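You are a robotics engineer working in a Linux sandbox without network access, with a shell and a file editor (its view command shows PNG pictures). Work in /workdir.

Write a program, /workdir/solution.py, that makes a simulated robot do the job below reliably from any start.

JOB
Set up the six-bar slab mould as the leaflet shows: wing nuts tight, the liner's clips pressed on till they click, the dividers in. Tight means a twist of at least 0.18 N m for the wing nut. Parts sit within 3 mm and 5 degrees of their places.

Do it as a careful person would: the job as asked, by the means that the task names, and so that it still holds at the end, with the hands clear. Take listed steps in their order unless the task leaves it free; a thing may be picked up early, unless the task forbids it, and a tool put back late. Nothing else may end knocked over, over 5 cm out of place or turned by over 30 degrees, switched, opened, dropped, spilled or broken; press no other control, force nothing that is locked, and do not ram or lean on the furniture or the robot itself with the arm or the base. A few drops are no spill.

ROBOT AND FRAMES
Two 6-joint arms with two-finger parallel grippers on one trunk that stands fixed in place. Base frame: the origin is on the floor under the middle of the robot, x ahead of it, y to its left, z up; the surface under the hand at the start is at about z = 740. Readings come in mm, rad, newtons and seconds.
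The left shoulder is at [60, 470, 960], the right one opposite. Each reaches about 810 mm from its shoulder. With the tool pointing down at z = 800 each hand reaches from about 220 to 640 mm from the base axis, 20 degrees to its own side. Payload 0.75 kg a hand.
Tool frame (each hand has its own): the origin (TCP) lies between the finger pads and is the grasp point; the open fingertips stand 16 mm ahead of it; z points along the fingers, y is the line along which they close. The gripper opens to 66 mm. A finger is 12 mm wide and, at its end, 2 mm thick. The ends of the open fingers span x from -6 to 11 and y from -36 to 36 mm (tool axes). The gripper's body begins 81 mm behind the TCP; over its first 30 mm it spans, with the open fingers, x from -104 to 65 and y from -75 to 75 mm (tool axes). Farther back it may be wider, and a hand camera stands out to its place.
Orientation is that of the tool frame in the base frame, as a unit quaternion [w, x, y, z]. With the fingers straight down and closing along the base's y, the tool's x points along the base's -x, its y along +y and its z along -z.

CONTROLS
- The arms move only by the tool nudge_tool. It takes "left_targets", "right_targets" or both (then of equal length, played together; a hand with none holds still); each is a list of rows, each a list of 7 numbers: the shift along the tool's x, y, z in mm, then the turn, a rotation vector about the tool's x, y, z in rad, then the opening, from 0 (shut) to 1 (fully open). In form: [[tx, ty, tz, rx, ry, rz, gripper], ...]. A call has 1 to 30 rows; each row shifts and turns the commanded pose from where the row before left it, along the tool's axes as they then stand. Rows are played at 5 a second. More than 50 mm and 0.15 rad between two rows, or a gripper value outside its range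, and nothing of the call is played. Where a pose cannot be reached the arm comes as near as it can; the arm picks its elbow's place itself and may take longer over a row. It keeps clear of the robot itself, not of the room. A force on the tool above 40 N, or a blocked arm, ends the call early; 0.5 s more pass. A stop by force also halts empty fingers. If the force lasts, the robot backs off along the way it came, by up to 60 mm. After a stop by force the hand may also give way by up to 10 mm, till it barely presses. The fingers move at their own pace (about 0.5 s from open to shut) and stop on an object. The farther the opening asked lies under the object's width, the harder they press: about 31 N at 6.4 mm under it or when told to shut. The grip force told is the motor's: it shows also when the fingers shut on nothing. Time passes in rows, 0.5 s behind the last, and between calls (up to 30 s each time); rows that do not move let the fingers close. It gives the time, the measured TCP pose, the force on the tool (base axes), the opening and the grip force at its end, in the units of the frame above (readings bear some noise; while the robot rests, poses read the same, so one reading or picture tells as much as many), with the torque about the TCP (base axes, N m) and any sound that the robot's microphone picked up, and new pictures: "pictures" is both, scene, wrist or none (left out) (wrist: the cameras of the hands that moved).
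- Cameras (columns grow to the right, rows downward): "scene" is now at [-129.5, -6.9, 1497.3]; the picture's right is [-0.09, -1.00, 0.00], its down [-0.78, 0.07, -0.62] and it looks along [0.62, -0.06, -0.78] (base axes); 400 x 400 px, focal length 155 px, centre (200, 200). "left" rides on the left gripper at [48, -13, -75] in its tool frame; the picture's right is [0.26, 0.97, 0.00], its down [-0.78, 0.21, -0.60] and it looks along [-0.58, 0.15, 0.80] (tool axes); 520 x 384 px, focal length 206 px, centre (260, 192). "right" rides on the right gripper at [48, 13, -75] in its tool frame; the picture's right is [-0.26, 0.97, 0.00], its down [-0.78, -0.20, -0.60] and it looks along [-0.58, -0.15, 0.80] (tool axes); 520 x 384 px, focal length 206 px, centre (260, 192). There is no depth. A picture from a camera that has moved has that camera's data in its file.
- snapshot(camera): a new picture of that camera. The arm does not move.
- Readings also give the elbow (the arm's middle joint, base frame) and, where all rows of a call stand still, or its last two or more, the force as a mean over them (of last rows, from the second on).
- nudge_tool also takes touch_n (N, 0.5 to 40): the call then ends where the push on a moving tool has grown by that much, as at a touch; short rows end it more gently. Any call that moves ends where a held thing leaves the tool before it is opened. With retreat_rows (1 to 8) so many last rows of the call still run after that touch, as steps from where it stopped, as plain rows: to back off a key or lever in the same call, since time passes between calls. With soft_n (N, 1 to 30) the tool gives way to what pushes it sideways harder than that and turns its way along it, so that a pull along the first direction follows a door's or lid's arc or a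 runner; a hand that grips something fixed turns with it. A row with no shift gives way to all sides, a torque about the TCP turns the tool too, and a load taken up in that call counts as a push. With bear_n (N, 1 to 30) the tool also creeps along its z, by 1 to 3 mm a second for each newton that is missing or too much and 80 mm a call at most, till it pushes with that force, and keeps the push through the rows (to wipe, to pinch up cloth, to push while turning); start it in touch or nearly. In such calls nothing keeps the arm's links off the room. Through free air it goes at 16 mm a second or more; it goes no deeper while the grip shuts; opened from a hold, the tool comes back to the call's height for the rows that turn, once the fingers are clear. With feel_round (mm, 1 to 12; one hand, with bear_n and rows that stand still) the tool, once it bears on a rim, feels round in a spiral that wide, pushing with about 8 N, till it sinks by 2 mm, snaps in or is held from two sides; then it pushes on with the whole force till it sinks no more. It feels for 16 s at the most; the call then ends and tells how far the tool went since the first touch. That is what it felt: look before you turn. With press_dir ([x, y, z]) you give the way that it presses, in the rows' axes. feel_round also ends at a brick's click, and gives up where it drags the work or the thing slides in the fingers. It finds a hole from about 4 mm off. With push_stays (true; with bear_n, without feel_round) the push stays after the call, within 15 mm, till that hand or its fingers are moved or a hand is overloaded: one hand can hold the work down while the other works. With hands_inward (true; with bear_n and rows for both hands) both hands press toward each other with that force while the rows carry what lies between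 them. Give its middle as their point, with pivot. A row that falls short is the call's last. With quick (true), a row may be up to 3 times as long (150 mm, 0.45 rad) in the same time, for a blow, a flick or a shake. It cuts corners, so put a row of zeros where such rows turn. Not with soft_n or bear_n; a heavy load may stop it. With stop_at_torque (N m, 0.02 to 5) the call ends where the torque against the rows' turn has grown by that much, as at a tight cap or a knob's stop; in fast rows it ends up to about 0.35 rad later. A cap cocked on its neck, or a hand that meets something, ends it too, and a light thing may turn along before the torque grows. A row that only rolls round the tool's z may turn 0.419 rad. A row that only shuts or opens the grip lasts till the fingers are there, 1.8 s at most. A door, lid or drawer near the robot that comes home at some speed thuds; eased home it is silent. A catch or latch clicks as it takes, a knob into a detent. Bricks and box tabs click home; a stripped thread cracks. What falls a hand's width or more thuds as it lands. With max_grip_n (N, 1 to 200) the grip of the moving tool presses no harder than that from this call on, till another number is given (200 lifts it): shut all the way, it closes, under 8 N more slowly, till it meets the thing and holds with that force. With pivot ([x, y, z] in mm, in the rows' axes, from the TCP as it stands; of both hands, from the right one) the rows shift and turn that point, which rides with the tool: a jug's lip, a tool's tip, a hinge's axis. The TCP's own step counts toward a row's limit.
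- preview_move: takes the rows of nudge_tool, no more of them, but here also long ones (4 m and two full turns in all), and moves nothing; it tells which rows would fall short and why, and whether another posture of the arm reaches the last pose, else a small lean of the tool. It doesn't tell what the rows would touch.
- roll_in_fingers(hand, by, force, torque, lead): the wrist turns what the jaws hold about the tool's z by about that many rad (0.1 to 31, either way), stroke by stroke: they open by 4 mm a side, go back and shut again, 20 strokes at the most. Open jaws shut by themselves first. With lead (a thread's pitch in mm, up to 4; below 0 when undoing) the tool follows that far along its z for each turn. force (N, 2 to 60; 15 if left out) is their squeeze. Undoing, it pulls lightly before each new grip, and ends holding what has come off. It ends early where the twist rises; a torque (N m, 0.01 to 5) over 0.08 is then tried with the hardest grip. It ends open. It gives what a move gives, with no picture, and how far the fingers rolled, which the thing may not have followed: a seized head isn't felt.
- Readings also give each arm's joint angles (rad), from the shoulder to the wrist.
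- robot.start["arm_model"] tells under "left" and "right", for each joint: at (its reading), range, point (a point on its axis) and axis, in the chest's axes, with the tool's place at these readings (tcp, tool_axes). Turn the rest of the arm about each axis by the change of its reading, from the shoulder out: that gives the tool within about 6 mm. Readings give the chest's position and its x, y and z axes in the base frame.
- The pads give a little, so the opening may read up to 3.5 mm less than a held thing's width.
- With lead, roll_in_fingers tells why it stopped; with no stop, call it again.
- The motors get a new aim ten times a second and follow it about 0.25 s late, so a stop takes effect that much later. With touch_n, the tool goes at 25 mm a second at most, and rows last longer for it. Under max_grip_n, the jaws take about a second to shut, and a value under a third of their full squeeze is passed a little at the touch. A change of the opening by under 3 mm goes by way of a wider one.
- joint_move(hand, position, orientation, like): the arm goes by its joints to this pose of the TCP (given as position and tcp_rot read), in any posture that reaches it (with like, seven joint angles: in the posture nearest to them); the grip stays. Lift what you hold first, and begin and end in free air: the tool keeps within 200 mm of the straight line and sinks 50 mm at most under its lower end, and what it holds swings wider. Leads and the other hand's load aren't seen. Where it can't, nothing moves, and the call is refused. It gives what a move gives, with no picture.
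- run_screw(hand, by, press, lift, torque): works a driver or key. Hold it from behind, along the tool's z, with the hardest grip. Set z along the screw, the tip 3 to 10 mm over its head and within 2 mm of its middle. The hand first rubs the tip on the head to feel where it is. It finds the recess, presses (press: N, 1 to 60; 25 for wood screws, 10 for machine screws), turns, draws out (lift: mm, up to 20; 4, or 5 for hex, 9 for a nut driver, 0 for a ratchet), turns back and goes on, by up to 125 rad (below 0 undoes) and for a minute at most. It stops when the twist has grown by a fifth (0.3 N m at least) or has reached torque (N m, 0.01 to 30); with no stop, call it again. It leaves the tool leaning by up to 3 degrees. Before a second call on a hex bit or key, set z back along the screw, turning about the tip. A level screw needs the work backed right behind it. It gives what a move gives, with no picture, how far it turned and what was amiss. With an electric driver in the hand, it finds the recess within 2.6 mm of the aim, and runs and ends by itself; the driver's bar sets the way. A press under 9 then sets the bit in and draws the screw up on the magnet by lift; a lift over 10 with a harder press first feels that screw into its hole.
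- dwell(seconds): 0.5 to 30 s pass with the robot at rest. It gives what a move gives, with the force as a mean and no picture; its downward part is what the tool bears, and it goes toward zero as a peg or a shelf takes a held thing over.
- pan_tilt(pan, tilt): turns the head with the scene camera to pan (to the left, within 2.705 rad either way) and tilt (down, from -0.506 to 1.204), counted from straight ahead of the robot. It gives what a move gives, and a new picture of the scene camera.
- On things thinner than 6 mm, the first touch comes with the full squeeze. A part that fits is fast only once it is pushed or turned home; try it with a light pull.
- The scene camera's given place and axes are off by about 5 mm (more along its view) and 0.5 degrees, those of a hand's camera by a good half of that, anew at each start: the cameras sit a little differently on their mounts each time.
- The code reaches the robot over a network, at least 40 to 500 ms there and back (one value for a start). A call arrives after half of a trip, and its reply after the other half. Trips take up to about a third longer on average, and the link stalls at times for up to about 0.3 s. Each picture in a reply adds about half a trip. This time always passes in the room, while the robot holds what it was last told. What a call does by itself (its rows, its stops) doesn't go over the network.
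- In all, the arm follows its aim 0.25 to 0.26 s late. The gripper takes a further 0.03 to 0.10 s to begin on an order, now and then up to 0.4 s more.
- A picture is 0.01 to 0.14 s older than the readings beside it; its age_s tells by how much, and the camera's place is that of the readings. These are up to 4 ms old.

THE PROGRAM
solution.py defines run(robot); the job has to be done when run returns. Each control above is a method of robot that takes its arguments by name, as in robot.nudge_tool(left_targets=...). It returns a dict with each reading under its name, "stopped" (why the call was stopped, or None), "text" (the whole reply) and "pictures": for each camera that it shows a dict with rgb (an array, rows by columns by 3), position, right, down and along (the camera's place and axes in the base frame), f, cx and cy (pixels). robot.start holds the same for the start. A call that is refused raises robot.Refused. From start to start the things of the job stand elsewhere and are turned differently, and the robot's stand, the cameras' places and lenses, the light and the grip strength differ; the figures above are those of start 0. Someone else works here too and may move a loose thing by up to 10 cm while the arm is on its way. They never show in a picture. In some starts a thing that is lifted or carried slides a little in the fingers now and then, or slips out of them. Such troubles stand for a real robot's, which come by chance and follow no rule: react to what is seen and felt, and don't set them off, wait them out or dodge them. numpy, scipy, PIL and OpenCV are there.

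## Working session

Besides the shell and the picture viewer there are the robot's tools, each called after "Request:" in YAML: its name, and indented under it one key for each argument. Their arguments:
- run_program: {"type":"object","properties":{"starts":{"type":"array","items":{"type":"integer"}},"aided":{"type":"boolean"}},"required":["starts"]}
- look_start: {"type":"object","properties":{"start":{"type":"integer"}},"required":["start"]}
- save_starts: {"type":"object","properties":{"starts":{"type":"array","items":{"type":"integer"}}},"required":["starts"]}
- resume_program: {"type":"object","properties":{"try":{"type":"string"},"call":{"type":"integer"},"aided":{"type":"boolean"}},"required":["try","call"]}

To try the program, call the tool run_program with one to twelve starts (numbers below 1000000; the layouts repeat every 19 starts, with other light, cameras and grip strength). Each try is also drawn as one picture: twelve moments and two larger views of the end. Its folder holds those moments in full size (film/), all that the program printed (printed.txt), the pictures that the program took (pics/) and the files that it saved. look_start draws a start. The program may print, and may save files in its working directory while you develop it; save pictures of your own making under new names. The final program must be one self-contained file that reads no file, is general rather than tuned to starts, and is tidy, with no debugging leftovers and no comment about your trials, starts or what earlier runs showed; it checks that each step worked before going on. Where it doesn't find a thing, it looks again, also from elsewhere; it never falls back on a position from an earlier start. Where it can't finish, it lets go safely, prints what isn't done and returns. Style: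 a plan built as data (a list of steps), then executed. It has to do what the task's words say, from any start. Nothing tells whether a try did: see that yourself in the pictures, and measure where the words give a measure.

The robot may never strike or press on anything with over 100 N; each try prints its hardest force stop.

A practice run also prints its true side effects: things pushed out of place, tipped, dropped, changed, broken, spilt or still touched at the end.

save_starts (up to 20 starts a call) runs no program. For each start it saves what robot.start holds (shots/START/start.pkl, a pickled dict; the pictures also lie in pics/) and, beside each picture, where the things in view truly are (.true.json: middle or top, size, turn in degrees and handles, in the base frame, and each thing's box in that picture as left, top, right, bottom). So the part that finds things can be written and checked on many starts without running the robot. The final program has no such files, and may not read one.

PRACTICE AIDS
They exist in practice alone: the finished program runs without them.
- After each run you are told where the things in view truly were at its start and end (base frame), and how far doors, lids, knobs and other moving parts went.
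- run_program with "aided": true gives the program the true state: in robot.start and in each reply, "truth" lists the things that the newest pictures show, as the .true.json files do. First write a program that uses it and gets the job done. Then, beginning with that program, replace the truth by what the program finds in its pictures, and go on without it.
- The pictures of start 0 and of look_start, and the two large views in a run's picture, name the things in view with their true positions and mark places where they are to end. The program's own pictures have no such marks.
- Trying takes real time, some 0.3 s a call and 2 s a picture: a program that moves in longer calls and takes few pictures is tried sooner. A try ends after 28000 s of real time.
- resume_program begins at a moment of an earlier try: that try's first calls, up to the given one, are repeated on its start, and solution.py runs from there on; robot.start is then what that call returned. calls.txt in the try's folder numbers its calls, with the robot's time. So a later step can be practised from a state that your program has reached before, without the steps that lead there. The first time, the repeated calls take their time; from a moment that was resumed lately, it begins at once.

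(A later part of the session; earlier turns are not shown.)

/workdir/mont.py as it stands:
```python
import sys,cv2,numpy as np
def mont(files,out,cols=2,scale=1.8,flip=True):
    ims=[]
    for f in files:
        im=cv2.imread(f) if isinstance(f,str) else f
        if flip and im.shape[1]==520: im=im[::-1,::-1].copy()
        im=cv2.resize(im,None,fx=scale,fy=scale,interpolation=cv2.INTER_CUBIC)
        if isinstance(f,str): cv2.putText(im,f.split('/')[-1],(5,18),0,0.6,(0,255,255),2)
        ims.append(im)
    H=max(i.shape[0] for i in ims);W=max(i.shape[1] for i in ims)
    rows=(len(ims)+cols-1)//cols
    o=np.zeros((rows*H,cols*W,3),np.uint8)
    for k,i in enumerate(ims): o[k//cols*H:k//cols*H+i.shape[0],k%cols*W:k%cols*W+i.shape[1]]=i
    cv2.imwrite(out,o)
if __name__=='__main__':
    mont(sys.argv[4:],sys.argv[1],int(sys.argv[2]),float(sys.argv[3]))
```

```bash
cd /workdir && cat lg.sh; grep -n "far left" runs/050_start38/log.txt | head; awk '/start the far left wing nut/{f=1} f' runs/050_start38/log.txt | cut -c1-170 | head -150
```

```text
for d in runs/$1*; do echo $d; sed 's/stops so far: [0-9]*, the hardest at [0-9]* N *|* *//; s/; the commanded pose is now.*//' $d/log.txt | grep -v 'found\|wring\|^      play\|!! [0-9]* [a-z_]* *$' | sed 's/np.float64//g; s/array//g; s/\(\.[0-9]\)[0-9]\{5,\}/\1/g' | grep -v "${2:-zzzz}" | cut -c1-${3:-150}; done
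191:STEP start the far left wing nut [315 794s cpu 158 mem 411]
197:STEP tighten the far left wing nut [332 837s cpu 162 mem 411]
351:TROUBLE tighten the far left wing nut: the wing nut does not come down
352:STEP tighten the far left wing nut [516 1258s cpu 179 mem 411]
356:TROUBLE tighten the far left wing nut: the wing nut does not show on its stud
357:STEP start the far left wing nut [525 1314s cpu 243 mem 411]
374:TROUBLE start the far left wing nut: the thread of the wing nut does not catch
375:STEP start the far left wing nut [580 1471s cpu 258 mem 411]
376:TROUBLE start the far left wing nut: the right arm finds no way back
377:STEP start the far left wing nut [580 1471s cpu 259 mem 411]
STEP start the far left wing nut [315 794s cpu 158 mem 411]
  [317 803s] inspect (85.09329942880143, array([-187.,  437.,   -0.]), np.float64(-151.0), np.float64(1.0)) (array([-187.,  436.,    0.]), 29.0, 0)
  [321 815s] took wing nut [1. 1.] left w 12.6 11.9 True lean 40.4 [-1.7 -0.9 2.9]
  [322 817s] approach left early 0.0 lean 39.6 cost 0.2
  [325 826s] align [ 0.3 -0.8 0.6] [0.3 0.8 0.7] 0
  [328 832s] pull 0.5 91.3 [-0.5 0.2 6.8]
STEP tighten the far left wing nut [332 837s cpu 162 mem 411]
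  [332 837s] fork left 30.0
  [333 840s] nut 88.5 129 [-0.3 0.4 6.8] -45.9 (array([113., 129.,  91.]), 134.0, 0)
  [333 840s] stroke 6.0 -12 0.0
  [334 842s] down [0.8 0.2 5.9]
  [335 844s] down [-0.3 0.7 -0.7]
   !! 336 nudge_tool stopped in row 5 (left hand): the held thing left the tool; the commanded pose is now the measured one
  [336 846s] roll 6.2 False -104.6 [-5.5 0.7 4.6]
  [339 852s] nut 82.1 146 [ 0.1 -0.3 7. ] 55.7 (array([115., 128.,  91.]), 55.0, 0)
  [339 852s] stroke 5.8 90 -30.0
  [340 854s] down [-1.1 -0.7 5.1]
  [341 856s] down [-0.7 -0.7 1.2]
  [342 859s] roll -5.5 False -113.1 [-3.8 1.3 3.2]
  [344 864s] nut 77.8 158 [ 0.6 -0.3 7. ] 68.1 (array([115., 128.,  91.]), -112.0, 0)
  [344 864s] stroke 5.3 100 -12.0
  [345 866s] down [1.4 2.6 3.1]
  [346 868s] down [ 0.6 -0.9 0.4]
  [347 871s] roll -5.8 False -112.4 [-2.5 2.9 2.7]
  [349 876s] nut 79.9 149 [ 0.3 -0.2 6.6] 71.6 (array([115., 128.,  90.]), 71.0, 0)
  [349 876s] stroke 4.8 104 -8.0
  [350 878s] down [-0. 0.9 2.3]
  [351 881s] roll -9.0 False -112.4 [-5.7 0.3 4.2]
  [353 886s] nut 83.5 158 [ 0.2 -0.2 6.9] 71.5 (array([115., 128.,  90.]), -109.0, 0)
  [353 886s] stroke 4.3 104 -8.0
  [354 888s] down [0.1 1.5 2.4]
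  [355 891s] roll -12.0 False -112.3 [-6.4 -0.8 5.2]
  [357 896s] nut 82.0 153 [ 0.2 -0.2 6.4] 72.5 (array([115., 128.,  89.]), 72.0, 0)
  [357 896s] stroke 3.8 104 -8.0
  [358 898s] down [-0.2 0.3 3.8]
  [359 900s] down [-0.1 -1.7 2.2]
  [360 904s] roll -24.8 False -112.4 [-14.8 -7.1 -1.6]
  [362 908s] nut 83.8 134 [ 0.3 -0.2 5.1] -9.6 (array([116., 128.,  90.]), 171.0, 0)
  [362 908s] stroke 3.6 28 96.0
  [363 911s] down [-1.7 -1.1 2.8]
  [364 913s] down [0.4 0.2 1.7]
  [366 916s] roll -12.1 False -56.6 [-2.2 -5.7 2.1]
  [368 919s] roll -14.6 False -112.2 [-3.8 1.2 2.4]
  [370 923s] nut 83.7 149 [ 0.1 -0.3 6.5] 72.9 (array([116., 128.,  89.]), 73.0, 0)
  [370 923s] stroke 3.3 104 -8.0
  [371 926s] down [-0.6 0.2 1.5]
  [372 929s] roll -9.7 False -112.5 [-5. 0.3 3.2]
  [374 933s] nut 79.1 153 [-0.1 -0.4 6.4] 69.9 (array([116., 128.,  89.]), -110.0, 0)
  [374 933s] stroke 2.8 102 -10.0
  [375 936s] down [ 0.1 -1.3 5. ]
  [376 938s] down [ 0.4 -0.5 3.4]
  [377 942s] roll 1.8 False -112.8 [-3.9 -0.1 5.7]
  [379 946s] nut 80.6 153 [-0.2 -0.3 5.8] 63.9 (array([116., 127.,  88.]), 64.0, 0)
  [379 946s] stroke 2.3 96 -16.0
  [380 949s] down [-0.2 0.7 1.9]
  [381 952s] roll -10.6 False -112.2 [-4.9 -0.7 4.8]
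  [383 956s] nut 81.5 150 [-0. -0.1 5. ] 73.6 (array([116., 127.,  88.]), -106.0, 0)
  [383 956s] stroke 1.8 106 -8.0
  [384 959s] down [0.1 0.4 4.1]
  [385 960s] down [0.2 0. 3.9]
  [386 964s] roll -9.0 False -112.4 [-1.6 5.1 3.7]
  [388 968s] nut 76.9 158 [0.2 0.1 4.2] 81.7 (array([116., 127.,  87.]), 83.0, 0)
  [388 968s] stroke 1.4 114 0.0
  [389 971s] down [1.8 1.4 6.2]
  [390 973s] down [ 1.2 0.7 -1.1]
  [391 976s] roll -10.3 False -112.1 [-3.7 0.9 1.4]
  [393 980s] nut 79.2 158 [-0.4 -0.2 4.3] 71.0 (array([116., 127.,  87.]), -108.0, 0)
  [393 980s] stroke 0.8 104 -10.0
  [394 983s] down [0.3 0.2 1.8]
  [395 987s] roll -4.2 False -112.7 [-4.8 0.6 3.3]
  [397 992s] nut 79.1 152 [-0.7 -0.4 4.9] 74.1 (array([116., 127.,  86.]), 75.0, 0)
  [397 992s] stroke 0.3 106 -6.0
  [398 994s] down [-1.1 -2.3 4.3]
  [399 996s] down [-0.1 -0.1 2.7]
  [401 1000s] roll -3.3 False 21.4 [ 1.5 -0.1 2.8]
  [403 1004s] roll -12.1 False -112.3 [-4.8 0.5 4.4]
  [405 1009s] nut 80.0 157 [-1. -0.4 3.6] 76.6 (array([116., 127.,  86.]), -103.0, 0)
  [405 1009s] stroke 0.0 108 -4.0
  [406 1012s] down [-0.4 -0.1 4.2]
  [407 1013s] down [ 0.7 -0.6 1.5]
  [409 1017s] roll -5.9 False 23.3 [ 0.3 -0.6 2.2]
  [411 1022s] roll -7.7 False -112.6 [-8.6 -0.3 1. ]
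  [413 1026s] nut 90.9 138 [ 0.1 -0. 1.4] -8.5 (array([117., 127.,  86.]), 172.0, 0)
  [413 1026s] stroke 0.0 30 98.0
  [414 1030s] down [-0.5 1. 1.7]
  [416 1034s] roll -13.7 False -54.9 [-0.6 -2.7 1.9]
   !! 418 nudge_tool stopped in row 6 (left hand): the held thing left the tool; the commanded pose is now the measured one
  [418 1038s] roll 0.2 False -108.4 [0.2 8. 0.8]
  [421 1043s] nut 81.3 153 [-0.5 0.3 1.7] -55.7 (array([115., 128.,  86.]), 125.0, 0)
  [421 1043s] stroke 0.0 156 40.0
  [422 1046s] down [0.9 1.7 1.1]
  [424 1050s] roll -5.7 False 71.4 [-5.6 -8.8 0.9]
  [426 1056s] roll -12.1 False -112.5 [-5.7 3.3 1.6]
  [428 1060s] nut 81.4 152 [-0.7 -0.2 3.9] -55.0 (array([117., 127.,  86.]), 125.0, 0)
  [428 1060s] stroke 0.0 158 44.0
  [429 1063s] down [-1.2 -2.1 5.1]
  [430 1065s] down [ 1.1 -0. 1.8]
  [432 1069s] roll -15.2 False 73.2 [-4.7 -9.8 2.9]
  [434 1076s] roll -4.5 False -112.5 [-10.9 -6.5 0.2]
  [436 1081s] nut 82.7 164 [-0.6 -0.1 3.2] -55.1 (array([117., 127.,  86.]), 125.0, 0)
  [436 1081s] stroke 0.0 158 44.0
  [437 1084s] down [ 0.5 -0.8 8.5]
  [439 1088s] nut 81.4 159 [-0.9 -0.1 3.7] -54.4 (array([117., 127.,  86.]), 125.0, 0)
  [439 1088s] stroke 0.0 158 0.0
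  [440 1091s] down [ 0.7 -0.4 2.8]
  [442 1095s] roll -6.0 False 73.0 [-5.6 -7.1 2.1]
  [444 1102s] roll -19.9 False -112.4 [-11.8 -2.5 2.4]
  [446 1106s] nut 80.1 154 [-0.1 0.2 1.7] -55.9 (array([117., 127.,  86.]), 125.0, 0)
  [446 1106s] stroke 0.0 156 44.0
  [447 1109s] down [-0.7 -0.9 3.6]
  [448 1111s] down [0.5 0.4 5.7]
  [450 1115s] roll -4.0 False 71.2 [-5.7 -7. -0.3]
  [452 1123s] roll -14.1 False -112.8 [-5.1 12.5 -5.6]
  [454 1127s] nut 19.6 133 [0.3 1.9 6. ] 6.2 (array([137., 119.,  86.]), 125.0, 2)
  [454 1127s] stroke 0.0 106 -6.0
  [455 1130s] down [-0. 0.4 4.5]
  [456 1131s] down [1.1 0.7 2. ]
  [458 1135s] roll -6.2 False 21.7 [ 1.7 0.3 -0.1]
  [460 1139s] roll -2.3 False -112.5 [ 6.2 18.8 -1. ]
  [462 1144s] nut 23.3 142 [-0.9 0.5 5.4] 3.8 (array([138., 118.,  86.]), 125.0, 2)
  [462 1144s] stroke 0.0 106 -6.0
  [463 1146s] down [ 1.3 -0.8 3.4]
  [464 1148s] down [0.3 0.2 3.4]
  [466 1151s] roll -3.3 False 21.3 [ 1.1 -0.5 -0.5]
  [468 1156s] roll -13.9 False -112.3 [ 7.8 15.2 3.5]
  [470 1160s] nut 20.2 124 [-1.1 0. 3.5] 17.0 (array([137., 118.,  86.]), 125.0, 2)
  [470 1160s] stroke 0.0 106 -6.0
  [471 1163s] down [0.7 1.8 7.1]
  [473 1167s] nut 21.4 119 [-0.8 -0.2 4.1] 9.3 (array([137., 118.,  86.]), 125.0, 2)
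  [473 1167s] stroke 0.0 102 -4.0
  [474 1170s] down [ 1.9 -0.2 2.3]
  [476 1174s] roll -3.7 False 17.2 [ 1.1 -0.1 2.7]
  [478 1178s] roll -9.7 False -112.2 [ 8.1 14.1 6.1]
  [480 1182s] nut 20.9 112 [-0.2 0.2 5.1] 11.3 (array([137., 118.,  86.]), 125.0, 2)
  [480 1182s] stroke 0.0 106 -6.0
  [481 1185s] down [1.3 1.2 7.9]
  [483 1190s] nut 21.1 139 [0.3 1. 5.3] 4.1 (array([137., 118.,  86.]), 125.0, 2)
  [483 1190s] stroke 0.0 102 -4.0
  [484 1192s] down [-1.2 0.9 4.7]
  [485 1194s] down [ 0.5 -1.8 2.8]
  [487 1197s] roll -5.4 False 17.7 [ 0. -0.8 1.3]
  [489 1202s] roll -5.0 False -112.9 [ 8.3 14.2 5.1]
  [491 1206s] nut 20.5 135 [-0.7 -0.2 -0.5] 21.9 (array([137., 118.,  86.]), 125.0, 2)
  [491 1206s] stroke 0.0 106 -6.0
  [492 1209s] down [-0.2 -1.1 2.4]
  [494 1212s] roll -5.6 False 21.5 [-0.2 -1.1 1.5]
  [496 1216s] roll -8.9 False -112.7 [ 7.9 15.8 4. ]
  [498 1221s] nut 19.2 141 [-0.4 0.3 0.4] -5.4 (array([137., 118.,  86.]), 125.0, 2)
  [498 1221s] stroke 0.0 106 -6.0
  [499 1224s] down [-0.5 0.5 4.5]
```

```bash
cd /workdir && cat dev/full.py; ls dev; ls runs/050_start38 | head -30; ls runs/050_start38/pics | wc -l
```

```text
_run = run
def print(*a):
    say('TROUBLE' if ': ' in a[0] and not a[0].startswith('Not') else 'END', *a)
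    if not ': ' in a[0] or a[0].startswith('Not'): sys.stdout.write('%s t=%.0f troubles=%d\n' % (a[0][:150], ROBOT.time, TR[0]))
    else: TR[0] += 1
TR = [0]
class Cut(BaseException): pass
CONF = eval(open('/workdir/skip.txt').read())
def run(robot):
    global ROBOT
    ROBOT = robot = Rec(robot); spy(); conf = CONF.get(startno(), CONF.get(None, {})); drops = dict(conf.get('drop', {})); now = [None]
    def wrap(f, i):
        def g(fitter, step):
            now[0] = i
            say('STEP', step.name, '[%d %.0fs cpu %.0f mem %d]' % (robot.calls, robot.time, time.process_time(), __import__('resource').getrusage(0).ru_maxrss // 1000))
            with open('state_%03d.pkl' % robot.calls, 'wb') as o: P(o).dump((fitter.world, robot.calls, step.name, {}))
            TRIED[step] += 1
            if robot.time > conf.get('cap', 1900): raise Cut
            if TRIED[step] > conf.get('give', 4) or step in DEAD:
                if step.name.startswith('start'): DEAD.append(PLAN[PLAN.index(step) + 1])
                say('GIVEN UP', step.name); sys.stdout.write('gave up %s\n' % step.name)
                if not step.name.startswith(conf.get('pass', ('tighten', 'press'))): raise Cut
                fitter.stand_back(); return None
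            try: return f(fitter, step)
            except ValueError: say(traceback.format_exc()); raise
        return g
    fo = Mover.follow
    def follow(s, arm, stops, **k):
        if arm.held and drops.get(now[0]) is not None and effort(stops[-1] - stops[0]) > 100:
            path = along(stops, 50, 18); share = drops.pop(now[0]); s.play(arm, path[:int(len(path) * share) + 1])
            say('DROP', arm.held.kind.name, arm.held.middle); s.play(arm, [None], grip=min(arm.opening + 8, 66), rest=1); s.play(arm, [None], grip=0, rest=2)
        return fo(s, arm, stops, **k)
    Mover.follow = follow
    for i, step in enumerate(PLAN): step.action = wrap(step.action, i)
    PLAN[:] = [s for i, s in enumerate(PLAN) if i not in conf.get('skip', ())]
    try: _run(robot)
    except Cut: sys.stdout.write('cut t=%.0f\n' % robot.time)
    except Exception: say(traceback.format_exc()); sys.stdout.write('crashed\n')
TRIED, DEAD = Counter(), []
draw.py
full.py
harness.py
nuts.py
state.py
survey.py
x1.py
x2.py
x3.py
x4.py
x5.py
calls.txt
film
film.png
log.txt
o
pics
plays.pkl
printed.txt
solution.py
state_000.pkl
state_029.pkl
state_071.pkl
state_102.pkl
state_134.pkl
state_155.pkl
state_171.pkl
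state_228.pkl
state_258.pkl
state_315.pkl
state_332.pkl
state_516.pkl
state_525.pkl
state_580.pkl
views.pkl
440
```

```bash
cd /workdir && for s in 45 48; do echo == $s; awk '/tighten the far left wing nut/{f=1} f' runs/050_start$s/log.txt | grep -v ' down \|wring' | sed 's/array//g' | cut -c1-110 | head -64; done
```

```text
== 45
STEP tighten the far left wing nut [399 880s cpu 158 mem 416]
  [399 880s] fork left 24.0
  [400 882s] nut 54.4 157 [-0.5 -0.9 1.5] -100.7 (([208., 133.,  -3.]), -28.0, 90)
  [402 887s] nut 53.3 199 [-0.7 -1. -2.3] -96.3 (([208., 133.,  -3.]), -28.0, 90)
TROUBLE tighten the far left wing nut: the wing nut does not show on its stud
  [406 900s] found wing nut 72.6 [206.3 133.8 -3.4] 96.4
STEP start the far left wing nut [406 900s cpu 170 mem 416]
  [408 914s] inspect (85.36805539800746, ([112., 411.,   9.]), np.float64(-170.0), np.float64(0.0)) (([112., 4
  [412 924s] took wing nut [1. 1.] left w 12.6 11.9 True lean 29.3 [-0.8 -1. -0.1]
  [413 925s] approach left early 0.0 lean 28.9 cost 0.1
  [415 930s] align [ 0.8 -0.5 1.9] [0.8 0.5 2. ] 0
   !! 417 nudge_tool stopped in row 6 (left hand): the force on the tool passed its limit at 40 N (the reading
      play 417 left 6 e [  63.  -27.   60. -185.  -86.  332.] w 14.3 [ 0.43  0.94  0.82  0.27  0.91 -0.57]
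TROUBLE start the far left wing nut: the left arm was stopped: stopped in row 6 (left hand): the force on the 
STEP start the far left wing nut [422 940s cpu 173 mem 416]
GIVEN UP start the far left wing nut
== 48
STEP tighten the far left wing nut [348 773s cpu 159 mem 413]
  [348 773s] fork left 26.0
  [349 775s] nut 87.4 136 [-0.4 0.2 6.9] 112.4 (([114., 129.,  92.]), -67.0, 0)
  [349 775s] stroke 6.0 138 0.0
   !! 351 nudge_tool stopped in row 6 (left hand): the held thing left the tool; the commanded pose is now the
  [351 780s] roll 8.0 False 42.3 [-4.6 -0.5 0.8]
  [353 783s] roll -9.5 False -112.1 [-1.4 5.9 1.5]
  [355 787s] nut 81.2 155 [-0.1 0.3 5.3] -75.5 (([115., 129.,  91.]), 104.0, 0)
  [355 787s] stroke 5.5 130 18.0
  [357 792s] roll -24.7 False -112.3 [-12.7 -9.8 4.2]
  [359 796s] nut 81.3 150 [-0.7 -0.1 7.2] 170.0 (([115., 129.,  91.]), 170.0, 0)
  [359 796s] stroke 5.2 20 88.0
  [362 803s] nut 79.0 149 [-0.8 -0. 6.7] 169.7 (([115., 129.,  91.]), 170.0, 0)
  [362 803s] stroke 5.2 20 0.0
  [365 810s] roll -9.2 False -112.9 [-2.9 2.3 4. ]
  [367 814s] nut 79.0 147 [-0.7 0.1 6.7] -107.7 (([115., 129.,  91.]), 72.0, 0)
  [367 814s] stroke 4.9 100 -12.0
   !! 370 nudge_tool stopped in row 10 (left hand): the held thing left the tool; the commanded pose is now th
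  [370 821s] roll 3.5 False -112.7 [-1.8 1.9 3.7]
  [373 826s] nut 85.2 150 [-0.6 -0.1 6.2] -116.8 (([115., 128.,  90.]), -117.0, 0)
  [373 826s] stroke 4.4 92 -20.0
  [376 832s] roll -6.1 False -112.7 [-1.6 1.1 4.6]
  [378 836s] nut 78.8 142 [-0.6 -0.6 6. ] -119.7 (([115., 127.,  90.]), 60.0, 0)
  [378 836s] stroke 3.9 90 -24.0
  [381 843s] roll -6.4 False -112.6 [-2.2 1.2 5.7]
  [383 847s] nut 84.8 142 [-0.6 -0.6 5.6] -119.8 (([115., 127.,  89.]), -120.0, 0)
  [383 847s] stroke 3.4 90 -24.0
   !! 386 nudge_tool stopped in row 9 (left hand): the held thing left the tool; the commanded pose is now the
  [386 854s] roll 1.6 False -112.8 [-4.3 -0.3 4.7]
  [389 858s] nut 81.7 136 [-0.9 -0.2 5.5] -112.4 (([115., 127.,  89.]), 68.0, 0)
  [389 858s] stroke 2.9 96 -16.0
  [392 865s] roll -8.8 False -112.9 [-1.3 2.4 4.7]
  [394 869s] nut 81.3 156 [-0.8 0.1 5.5] -117.5 (([116., 127.,  88.]), -118.0, 0)
  [394 869s] stroke 2.4 92 -20.0
  [397 875s] roll -13.4 False -112.6 [-3.6 1.1 1.5]
  [399 879s] nut 81.4 154 [-0.8 -0.2 5.5] -100.4 (([116., 127.,  88.]), 79.0, 0)
  [399 879s] stroke 1.9 106 -6.0
   !! 402 nudge_tool stopped in row 10 (left hand): the held thing left the tool; the commanded pose is now th
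  [402 887s] roll -3.5 False -113.1 [-2.1 1.1 6.7]
  [405 892s] nut 82.9 142 [-0.8 -0. 4.3] -117.2 (([116., 127.,  87.]), -117.0, 0)
  [405 892s] stroke 1.4 92 -20.0
  [407 897s] roll -7.5 False -112.4 [-4.6 -1.7 7.2]
  [409 900s] nut 78.5 133 [-0.5 0.2 2. ] -112.3 (([116., 127.,  87.]), 67.0, 0)
  [409 900s] stroke 0.9 96 -16.0
  [411 907s] roll -6.4 False -112.5 [ -9.5 -12.7 9.6]
  [413 911s] nut 82.4 155 [-0.7 0.5 2. ] 147.1 (([114., 129.,  87.]), -32.0, 0)
  [413 911s] stroke 0.6 -4 64.0
  [417 919s] roll -8.8 False -88.4 [-2. -2.1 0.6]
  [419 921s] roll -8.7 False -112.8 [-1.6 2.5 1.8]
  [421 925s] nut 74.1 154 [-1. -0.2 4.4] -101.0 (([116., 128.,  86.]), -100.0, 0)
  [421 925s] stroke 0.4 106 -6.0
   !! 425 nudge_tool stopped in row 4 (left hand): the held thing left the tool; the commanded pose is now the
  [425 931s] roll 9.9 False 58.6 [-0.3 0.8 1.3]
  [427 933s] roll -12.7 False 21.2 [-1. -0.7 3.6]
  [429 937s] roll -14.9 False -112.4 [-4.6 -1.5 3.1]
  [431 941s] nut 74.7 147 [-1.2 -0.3 3.9] -101.3 (([116., 128.,  86.]), 79.0, 0)
  [431 941s] stroke 0.0 106 -6.0
  [434 947s] roll -3.9 False 21.2 [1.5 2.2 0.7]
   !! 436 nudge_tool stopped in row 12 (left hand): the torque grew by the amount asked; the commanded pose is
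  [436 951s] roll -4.4 True -103.5 [-4.9 -1.4 4.3]
   !! 437 joint_move stopped (left hand): the held thing left the tool; the commanded pose is now the measured
      play 437 left 1 e [  5. -22.  25.   4.   5. 113.] w 31.5 [ 0.51  1.01  0.7  -0.02  0.98 -1.91]
   !! 445 nudge_tool stopped in row 3 (left hand): the held thing left the tool; the commanded pose is now the
      play 445 left 1 e [13. -1.  0.  4. 49. 16.] w 20.2
```

```bash
cd /workdir && cat dev/harness.py | head -120; cat build.py; cat dev/x4.py | head -40
```

```text
import pickle, time, os, sys, traceback
np.set_printoptions(precision=2, suppress=True, linewidth=220)
LOG = open("log.txt", "a", buffering=1)
import builtins
def say(*a): builtins.print(*a, file=LOG)
class Rec:
    """dev wrapper: counts calls, keeps replies"""
    def __init__(s, robot, calls=0, keep=False):
        s._r = robot; s.start = robot.start; s.Refused = robot.Refused; s.calls = calls; s.keep = keep; s.log = []; s.last = robot.start
        s.truth = robot.start.get('truth'); s.lastname = None; s.info = {}; s.pics = 0; s.time = robot.start.get('time', 0)
    def __getattr__(s, name):
        f = getattr(s._r, name)
        def call(**kw):
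            r = f(**kw); s.calls += 1; s.lastname = name; s.time = r.get('time', s.time); s.pics += len(r.get('pictures') or {})
            if 'left_position' in r: s.last = r; s.moved = s.calls
            if r.get('truth'): s.truth = r['truth']
            if s.keep: s.log.append((name, kw, r))
            L = [l for l in r.get('text', '').split('\n') if l.strip() and not l.startswith(('time:', 'left_', 'right_', 'chest', 'head pan', 'left joints allow', 'right joints allow', 'truth', 'picture', 'stops so far'))]
            if L and name != 'snapshot': say('   !!', s.calls, name, ' | '.join(L)[:400])
            return r
        return call
import sys,glob
src=''.join(open(f).read() for f in sorted(glob.glob('/workdir/src/*.py')))
open('/workdir/prog.py','w').write(src)
if len(sys.argv)>1:
    tail='' if sys.argv[1]=='final' else '\n\n'+''.join(open('/workdir/dev/%s.py'%n).read() for n in ('harness','draw','state'))+'\n'+open('/workdir/dev/%s.py'%sys.argv[1]).read()
    open('/workdir/solution.py','w').write(src+tail)
def resume(robot, f):
    global ROBOT
    world, calls, name, _ = U(open('/workdir/runs/' + f, 'rb')).load(); ROBOT = robot = Rec(robot, calls)
    robot.start.setdefault('pictures', {}).setdefault('scene', None); fitter = Fitter.__new__(Fitter); Handler.__init__(fitter, robot); fitter.world = world; fitter.eyes = []
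    fitter.base = fitter.guide = next(p for p in world.parts if p.kind is BASE); world.read(robot.start)
    return robot, fitter, next(s for s in PLAN if s.name == name)
def run(robot):
    robot, f, step = resume(robot, '044_start38/state_303.pkl')
    def stroke(self, arm, posture, step):
        a0 = arm.side * arm.aim[5] / DEGREE; T0 = arm.tool(posture); away = unit((T0[:3, 3] - arm.base[:3, 3]) * (1, 1, 0)); A = np.array([away, np.cross(Z, away), Z])
        for a in np.linspace(a0, STROKE_END, 10)[1:]:
            ch = arm.side * a * DEGREE - arm.aim[5]
            r = self.robot.nudge_tool(**{arm.name + '_targets': [[0, 0, 0, 0, 0, -arm.side * ch / 2, arm.grip / FULL_OPENING]] * 2}, pictures='wrist')
            arm.aim = np.r_[arm.aim[:5], arm.side * a * DEGREE]; self.take_in(arm, r); t = truth_of(ROBOT, NUT, T0[:3, 3])
            note('  step', round(a), A @ (arm.tool() - T0)[:3, 3], A @ r[arm.name + '_force'], arm.twist * 100, arm.opening, t and t[0], t and t[1], ((arm.joints - posture)[:5] * 1e3).round())
        return False
    Fitter.stroke = stroke; n = [0]
    for k in range(3):
        if robot.calls > 303 + 75: break
        try: f.tighten(step)
        except Trouble as t: say('TROUBLE', t); f.recover(False)
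```

```bash
cd /workdir && awk '/start the far left wing nut/{f=1} f' runs/050_start45/log.txt | sed 's/array//g; s/np.float64//g' | cut -c1-260 | head -70; sed -n 405,425p runs/050_start45/calls.txt | cut -c1-200
```

```text
STEP start the far left wing nut [347 772s cpu 146 mem 416]
  [349 780s] inspect (94.11141653527525, ([-177.,  357.,   -0.]), (-89.0), (1.0)) (([-176.,  356.,    0.]), 91.0, 0)
  [353 788s] took wing nut [ 0. -0.] left w 12.6 11.9 True lean 30.4 [-0.2 0.1 -0.1]
  [354 789s] approach left early 0.0 lean 30.1 cost 0.1
  [356 795s] jump left wing nut 51.3 62 63.6 101 [ 3.18 -0.17 -8.65 -0. 0.02 -0. ]
  [358 799s] align [-0.3 -0.8 -1.3] [0.3 0.8 1.4] 2
  [361 805s] pull 3.5 82.7 [-3.5 1.5 1.2]
  [361 805s] watcher 1
  [363 809s] align [ 0.4 -0.3 -0.8] [0.4 0.3 0.8] 1
  [366 816s] pull 19.4 84.1 [ 2.8 0.9 18.6]
  [367 818s] align [ 0.5 -0.8 1.1] [0.5 0.9 1.1] 2
  [370 824s] pull 19.5 84.3 [ 2.1 0.1 18.7]
  [371 826s] align [ 0.3 -0.5 0.1] [0.3 0.6 0.1] 3
  [374 833s] pull 17.1 84.0 [ 1.7 -0.1 16.1]
  [375 835s] align [ 0.8 -0.5 0. ] [0.8 0.5 0.1] 4
  [378 842s] pull 6.2 78.6 [-4.4 1.6 -0.1]
TROUBLE start the far left wing nut: the thread of the wing nut does not catch
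STEP start the far left wing nut [381 847s cpu 154 mem 416]
  [381 847s] approach left early 0.0 lean 33.5 cost 0.1
  [386 856s] align [ 2.9 -2. 4.4] [2.9 2. 4.6] 8
  [389 863s] pull 14.8 87.7 [ 1.3 1.1 17.5]
  [390 866s] watcher 2
  [392 869s] align [-0. -0.7 1.5] [0.1 0.7 2.4] 0
  [395 875s] pull 3.4 97.4 [ 1.6 1.1 15.8]
STEP tighten the far left wing nut [399 880s cpu 158 mem 416]
  [399 880s] fork left 24.0
  [400 882s] nut 54.4 157 [-0.5 -0.9 1.5] -100.7 (([208., 133.,  -3.]), -28.0, 90)
  [402 887s] nut 53.3 199 [-0.7 -1. -2.3] -96.3 (([208., 133.,  -3.]), -28.0, 90)
TROUBLE tighten the far left wing nut: the wing nut does not show on its stud
  [406 900s] found wing nut 72.6 [206.3 133.8 -3.4] 96.4
STEP start the far left wing nut [406 900s cpu 170 mem 416]
  [408 914s] inspect (85.36805539800746, ([112., 411.,   9.]), (-170.0), (0.0)) (([112., 410.,   9.]), -169.0, 0)
  [412 924s] took wing nut [1. 1.] left w 12.6 11.9 True lean 29.3 [-0.8 -1. -0.1]
  [413 925s] approach left early 0.0 lean 28.9 cost 0.1
  [415 930s] align [ 0.8 -0.5 1.9] [0.8 0.5 2. ] 0
   !! 417 nudge_tool stopped in row 6 (left hand): the force on the tool passed its limit at 40 N (the readings are from after the stop); the commanded pose is now the measured one
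      play 417 left 6 e [  63.  -27.   60. -185.  -86.  332.] w 14.3 [ 0.43  0.94  0.82  0.27  0.91 -0.57]
TROUBLE start the far left wing nut: the left arm was stopped: stopped in row 6 (left hand): the force on the tool passed its limit at 40 N (the readings are from after the stop); the commanded pose is now the measured one
STEP start the far left wing nut [422 940s cpu 173 mem 416]
GIVEN UP start the far left wing nut
405 897.3 s nudge_tool
406 900.5 s nudge_tool
407 911.2 s nudge_tool
408 913.9 s nudge_tool
409 919.4 s nudge_tool
410 920.6 s nudge_tool
411 922.3 s nudge_tool
412 923.7 s nudge_tool
413 925.2 s nudge_tool
414 928.2 s nudge_tool
415 930.1 s nudge_tool
416 932.0 s nudge_tool
417 933.7 s nudge_tool
418 934.7 s joint_move
419 936.1 s nudge_tool
420 937.6 s nudge_tool
421 939.1 s nudge_tool
422 940.5 s nudge_tool
```

```bash
cd /workdir && cat ov.py; ls runs/050_start45/o | tail -42 | tr '\n' ' '; python3 ov.py 050_start45 3 1.2 353l 354l 355l 356l 357l 358l
```

```text
"""ov.py RUN cols scale calls... : montage of overlays (nearest call; suffix l/r picks a hand; p prefix = plain picture)"""
import sys,glob,os
from mont import mont
d=glob.glob('/workdir/runs/%s*'%sys.argv[1])[0]; out=[]
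for a in sys.argv[4:]:
    F=sorted(glob.glob(d+'/o/*.jpg')); 
    if a[-1] in 'lr': F=[f for f in F if os.path.basename(f)[:-4].split('_')[1][0]==a[-1]]; a=a[:-1]
    out.append(min(F,key=lambda f:abs(int(os.path.basename(f).split('_')[0])-int(a))))
mont(out,'/workdir/v/m.png',int(sys.argv[2]),float(sys.argv[3]))
311_right.jpg 317_right.jpg 321_right.jpg 325_right.jpg 329_right.jpg 334_right.jpg 339_right.jpg 347_right.jpg 348_left.jpg 349_left.jpg 350_left.jpg 351_left.jpg 354_left.jpg 355_left.jpg 356_left.jpg 357_left.jpg 358_left.jpg 362_left.jpg 363_left.jpg 367_left.jpg 371_left.jpg 375_left.jpg 382_left.jpg 384_left.jpg 385_left.jpg 386_left.jpg 390_right.jpg 391_left.jpg 392_right.jpg 400_left.jpg 401_left.jpg 402_left.jpg 404_left.jpg 405_left.jpg 406_left.jpg 407_left.jpg 408_left.jpg 409_left.jpg 410_left.jpg 413_left.jpg 414_left.jpg 415_left.jpg 
```

View /workdir/v/m.png

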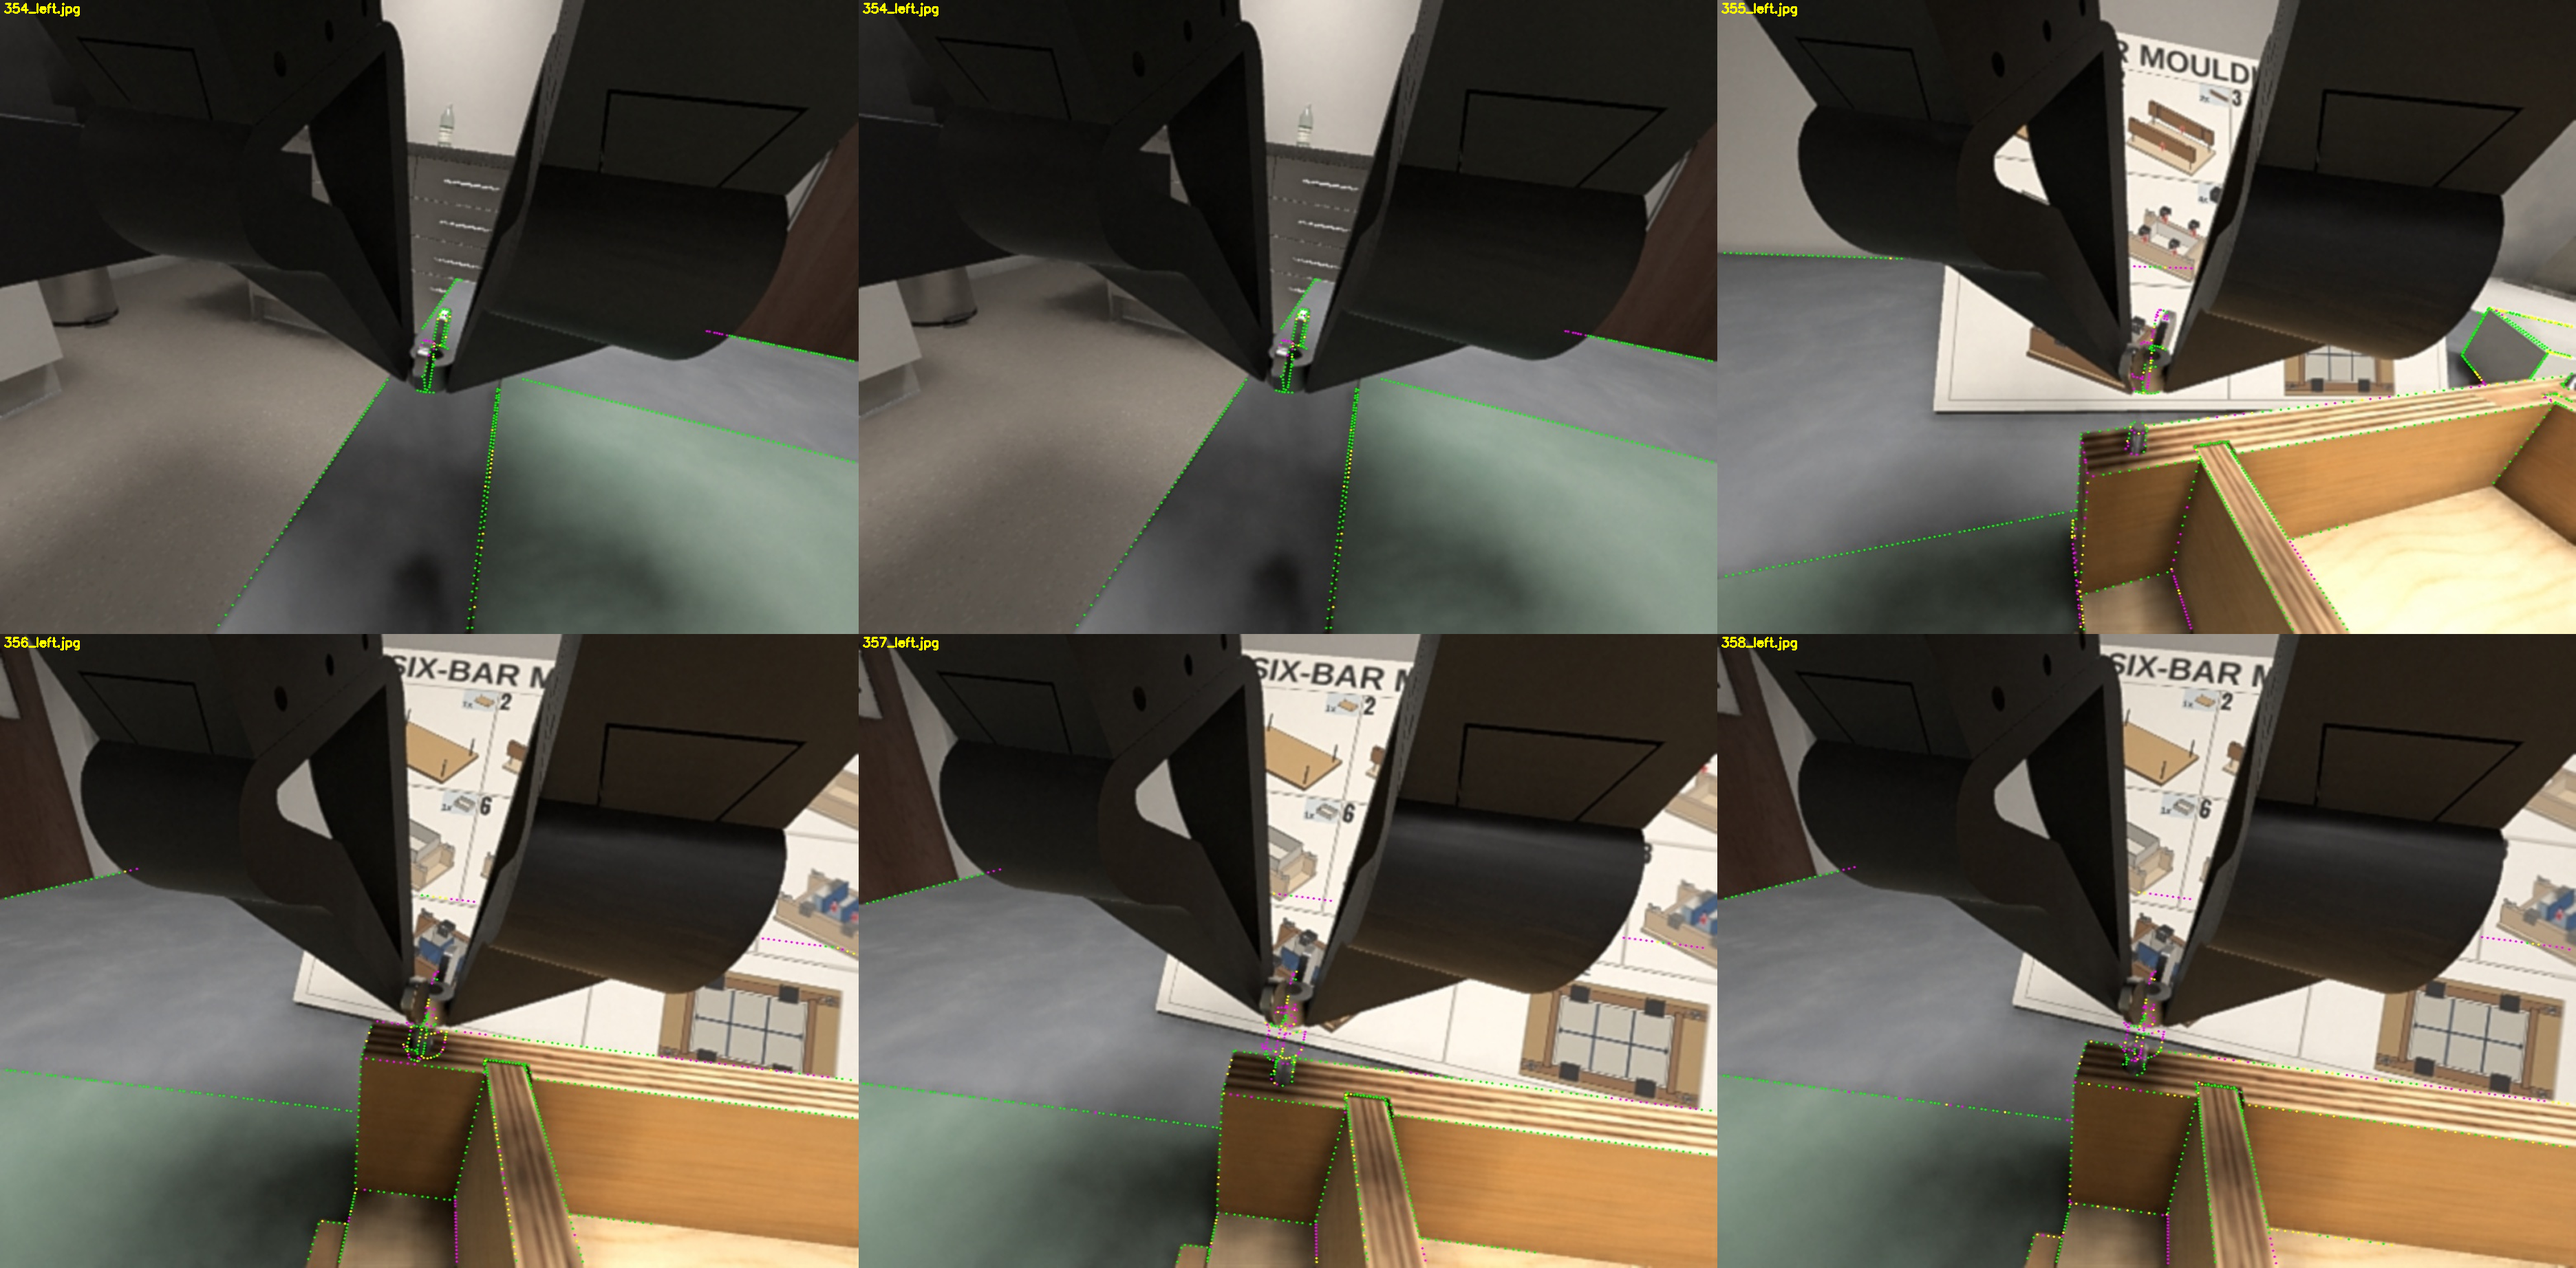

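```bash
cd /workdir && python3 ov.py 050_start45 3 0.7 391l 400l 402l 413l 414l 415l; ls runs/050_start45/film; cat runs/050_start45/printed.txt | cut -c1-300
```

```text
00_0s.png
01_20s.png
02_64s.png
03_121s.png
04_160s.png
05_235s.png
06_292s.png
07_404s.png
08_501s.png
09_624s.png
10_854s.png
11_941s.png
gave up start the far left wing nut
cut t=940
```

View /workdir/v/m.png

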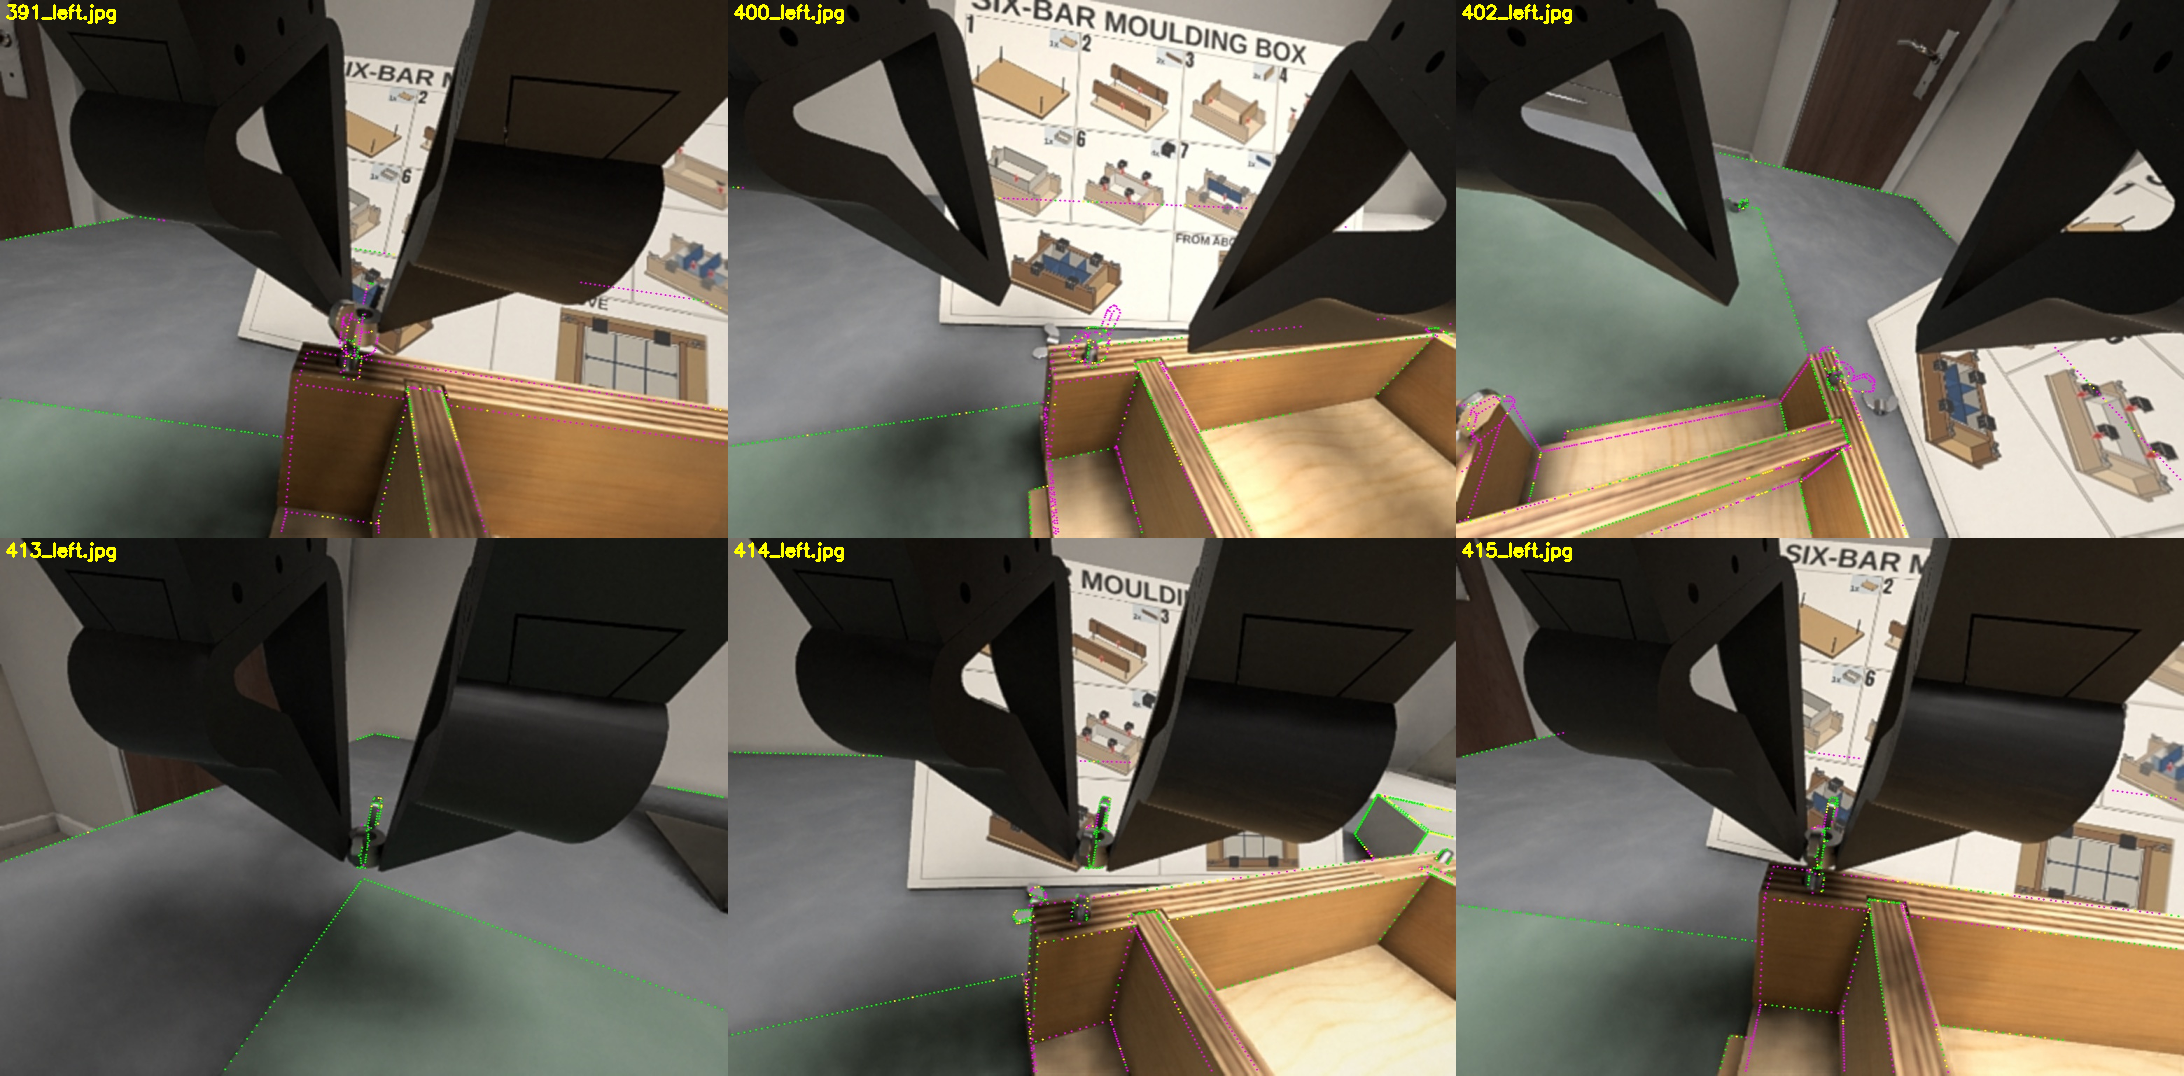

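```bash
cd /workdir && cat dev/state.py | head -60; python3 -c "
from mont import mont
mont(['runs/050_start45/film/10_854s.png','runs/050_start45/film/11_941s.png'],'v/m.png',2,1.0)"
```

```text
import io, hashlib
KINDLIST = [BOARD, BASE, EMPTY_NEST, LONG_WALL, END_WALL, NUT, LINER, CLIP, LONG_DIVIDER, SHORT_DIVIDER]
CLASSES = dict(World=World, Arm=Arm, Part=Part, Grasp=Grasp)
class P(pickle.Pickler):
    def persistent_id(s, o):
        if isinstance(o, Kind): return ('k', KINDLIST.index(o))
        if isinstance(o, type) and o in CLASSES.values(): return ('c', o.__name__)
class U(pickle.Unpickler):
    def persistent_load(s, p): return KINDLIST[p[1]] if p[0] == 'k' else CLASSES[p[1]]
import glob
def startno(): return int(os.getcwd().split('start')[-1].split('_')[0])
def checkpoint(robot, world, label, extra=None):
    os.makedirs('/workdir/states', exist_ok=True); r = robot.last
    name = '/workdir/states/%d_%.1f_%s.pkl' % (startno(), r['time'], '_'.join('%.1f' % v for v in list(r['left_position']) + list(r['right_position'])))
    with open(name, 'wb') as f: P(f).dump((world, robot.moved, extra, robot.info))
    say('CHECKPOINT', label, 'call', robot.moved, 't %.0f' % robot.time)
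def restore(robot):
    r = robot.start; here = np.r_[r['time'], r['left_position'], r['right_position']]
    F = sorted(glob.glob('/workdir/states/%d_*.pkl' % startno()), key=lambda f: norm(np.array(os.path.basename(f)[:-4].split('_')[1:], float) - here))
    say('restored', F[0], here)
    world, robot.calls, extra, robot.info = U(open(F[0], 'rb')).load(); return world, extra
BOARDS = [(482,-80),(532,-30),(482,20),(532,-30),(432,-30),(482,20),(482,20),(532,20),(482,20),(482,20),(532,20),(482,20),(432,-30),(482,20),(482,-30),(432,70),(482,-30),(482,-80),(482,20)]
KINDS = {'long wall':LONG_WALL,'end wall':END_WALL,'small liner':LINER,'long divider':LONG_DIVIDER,'short divider':SHORT_DIVIDER,'wing nut':NUT,'liner clip':CLIP,'mould base':BASE}
def layout(): return int(os.getcwd().split('start')[-1].split('_')[0]) % 19
def truth_of(robot, kind, near):
    ts = [(np.array(t['centre']) - [*BOARDS[layout()], 749], t['yaw'], t['tilt']) for t in robot.truth or [] if KINDS.get(t['name']) is kind]
    return min(ts, key=lambda t: norm(t[0] - near), default=None)
def add_truth(world):
    for t in pickle.load(open('/workdir/truth.pkl', 'rb'))[layout()]:
        k = KINDS.get(t['name'])
        if k and k is not BASE:
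            T = frame(None, t['c']) @ turn(2, t['yaw'] * DEGREE) @ frame(None, -k.shape.centre)
            if k is LONG_WALL and t['tilt'] > 80: T = frame(None, t['c']) @ turn(2, t['yaw'] * DEGREE) @ turn(0, np.pi / 2) @ shift(z=-31)
            world.add(k, T, spread((1.5, 1.5, 1), (1 + t['tilt'] % 90 * .7,) * 2 + (2,)))
ROBOT = None
def note(*a, trim=False):
    say('  [%d %.0fs]' % (ROBOT.calls, ROBOT.time), *[' '.join(str(np.round(x, 2 if np.shape(x) == (6,) else 1)).split()) if isinstance(x, (np.ndarray, float)) else x for x in a])
SHOTS = [0]
def spy(on=True):
    """saves an overlay of every absorbed view"""
    ab = World.absorb
    def absorb(s, arm, picture):
        v = ab(s, arm, picture); os.makedirs('o', exist_ok=True); SHOTS[0] += 1
        pickle.dump((ROBOT.calls, arm.name, v.camera, v.focal, np.median(arm.tints, 0), np.packbits(v.hidden > 0), [(KINDLIST.index(p.kind), p.pose, p.holder and p.holder.name, p.goal is not None) for p in [s.board] + s.parts], arm.tool(), arm.opening), open('views.pkl', 'ab'))
        cv2.imwrite('o/%03d_%s.jpg' % (ROBOT.calls, arm.name), draw(v, s.things(), 2, mask=False)); return v
    World.absorb = absorb
    op = Mover.play
    def play(s, arm, path, *a, **k):
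        q0 = arm.joints
        try: return op(s, arm, path, *a, **k)
        finally:
            t = [p for p in path if p is not None]
            if t:
                e = arm.joints - t[-1]
                pickle.dump((arm.name, ROBOT.calls, q0, np.array(t), arm.aim, arm.joints, arm.weight(t[-1]), arm.held and arm.held.kind.name, sys._getframe(2).f_code.co_name), open('plays.pkl', 'ab'))
                if VERBOSE or np.abs(e).max() > 0.04: say('      play', ROBOT.calls, arm.name, len(path), 'e', (e * 1e3).round(0), 'w %.1f' % arm.opening, *((t[-1],) if np.abs(e).max() > 0.06 else ()))
    Mover.play = play
VERBOSE = 0
```

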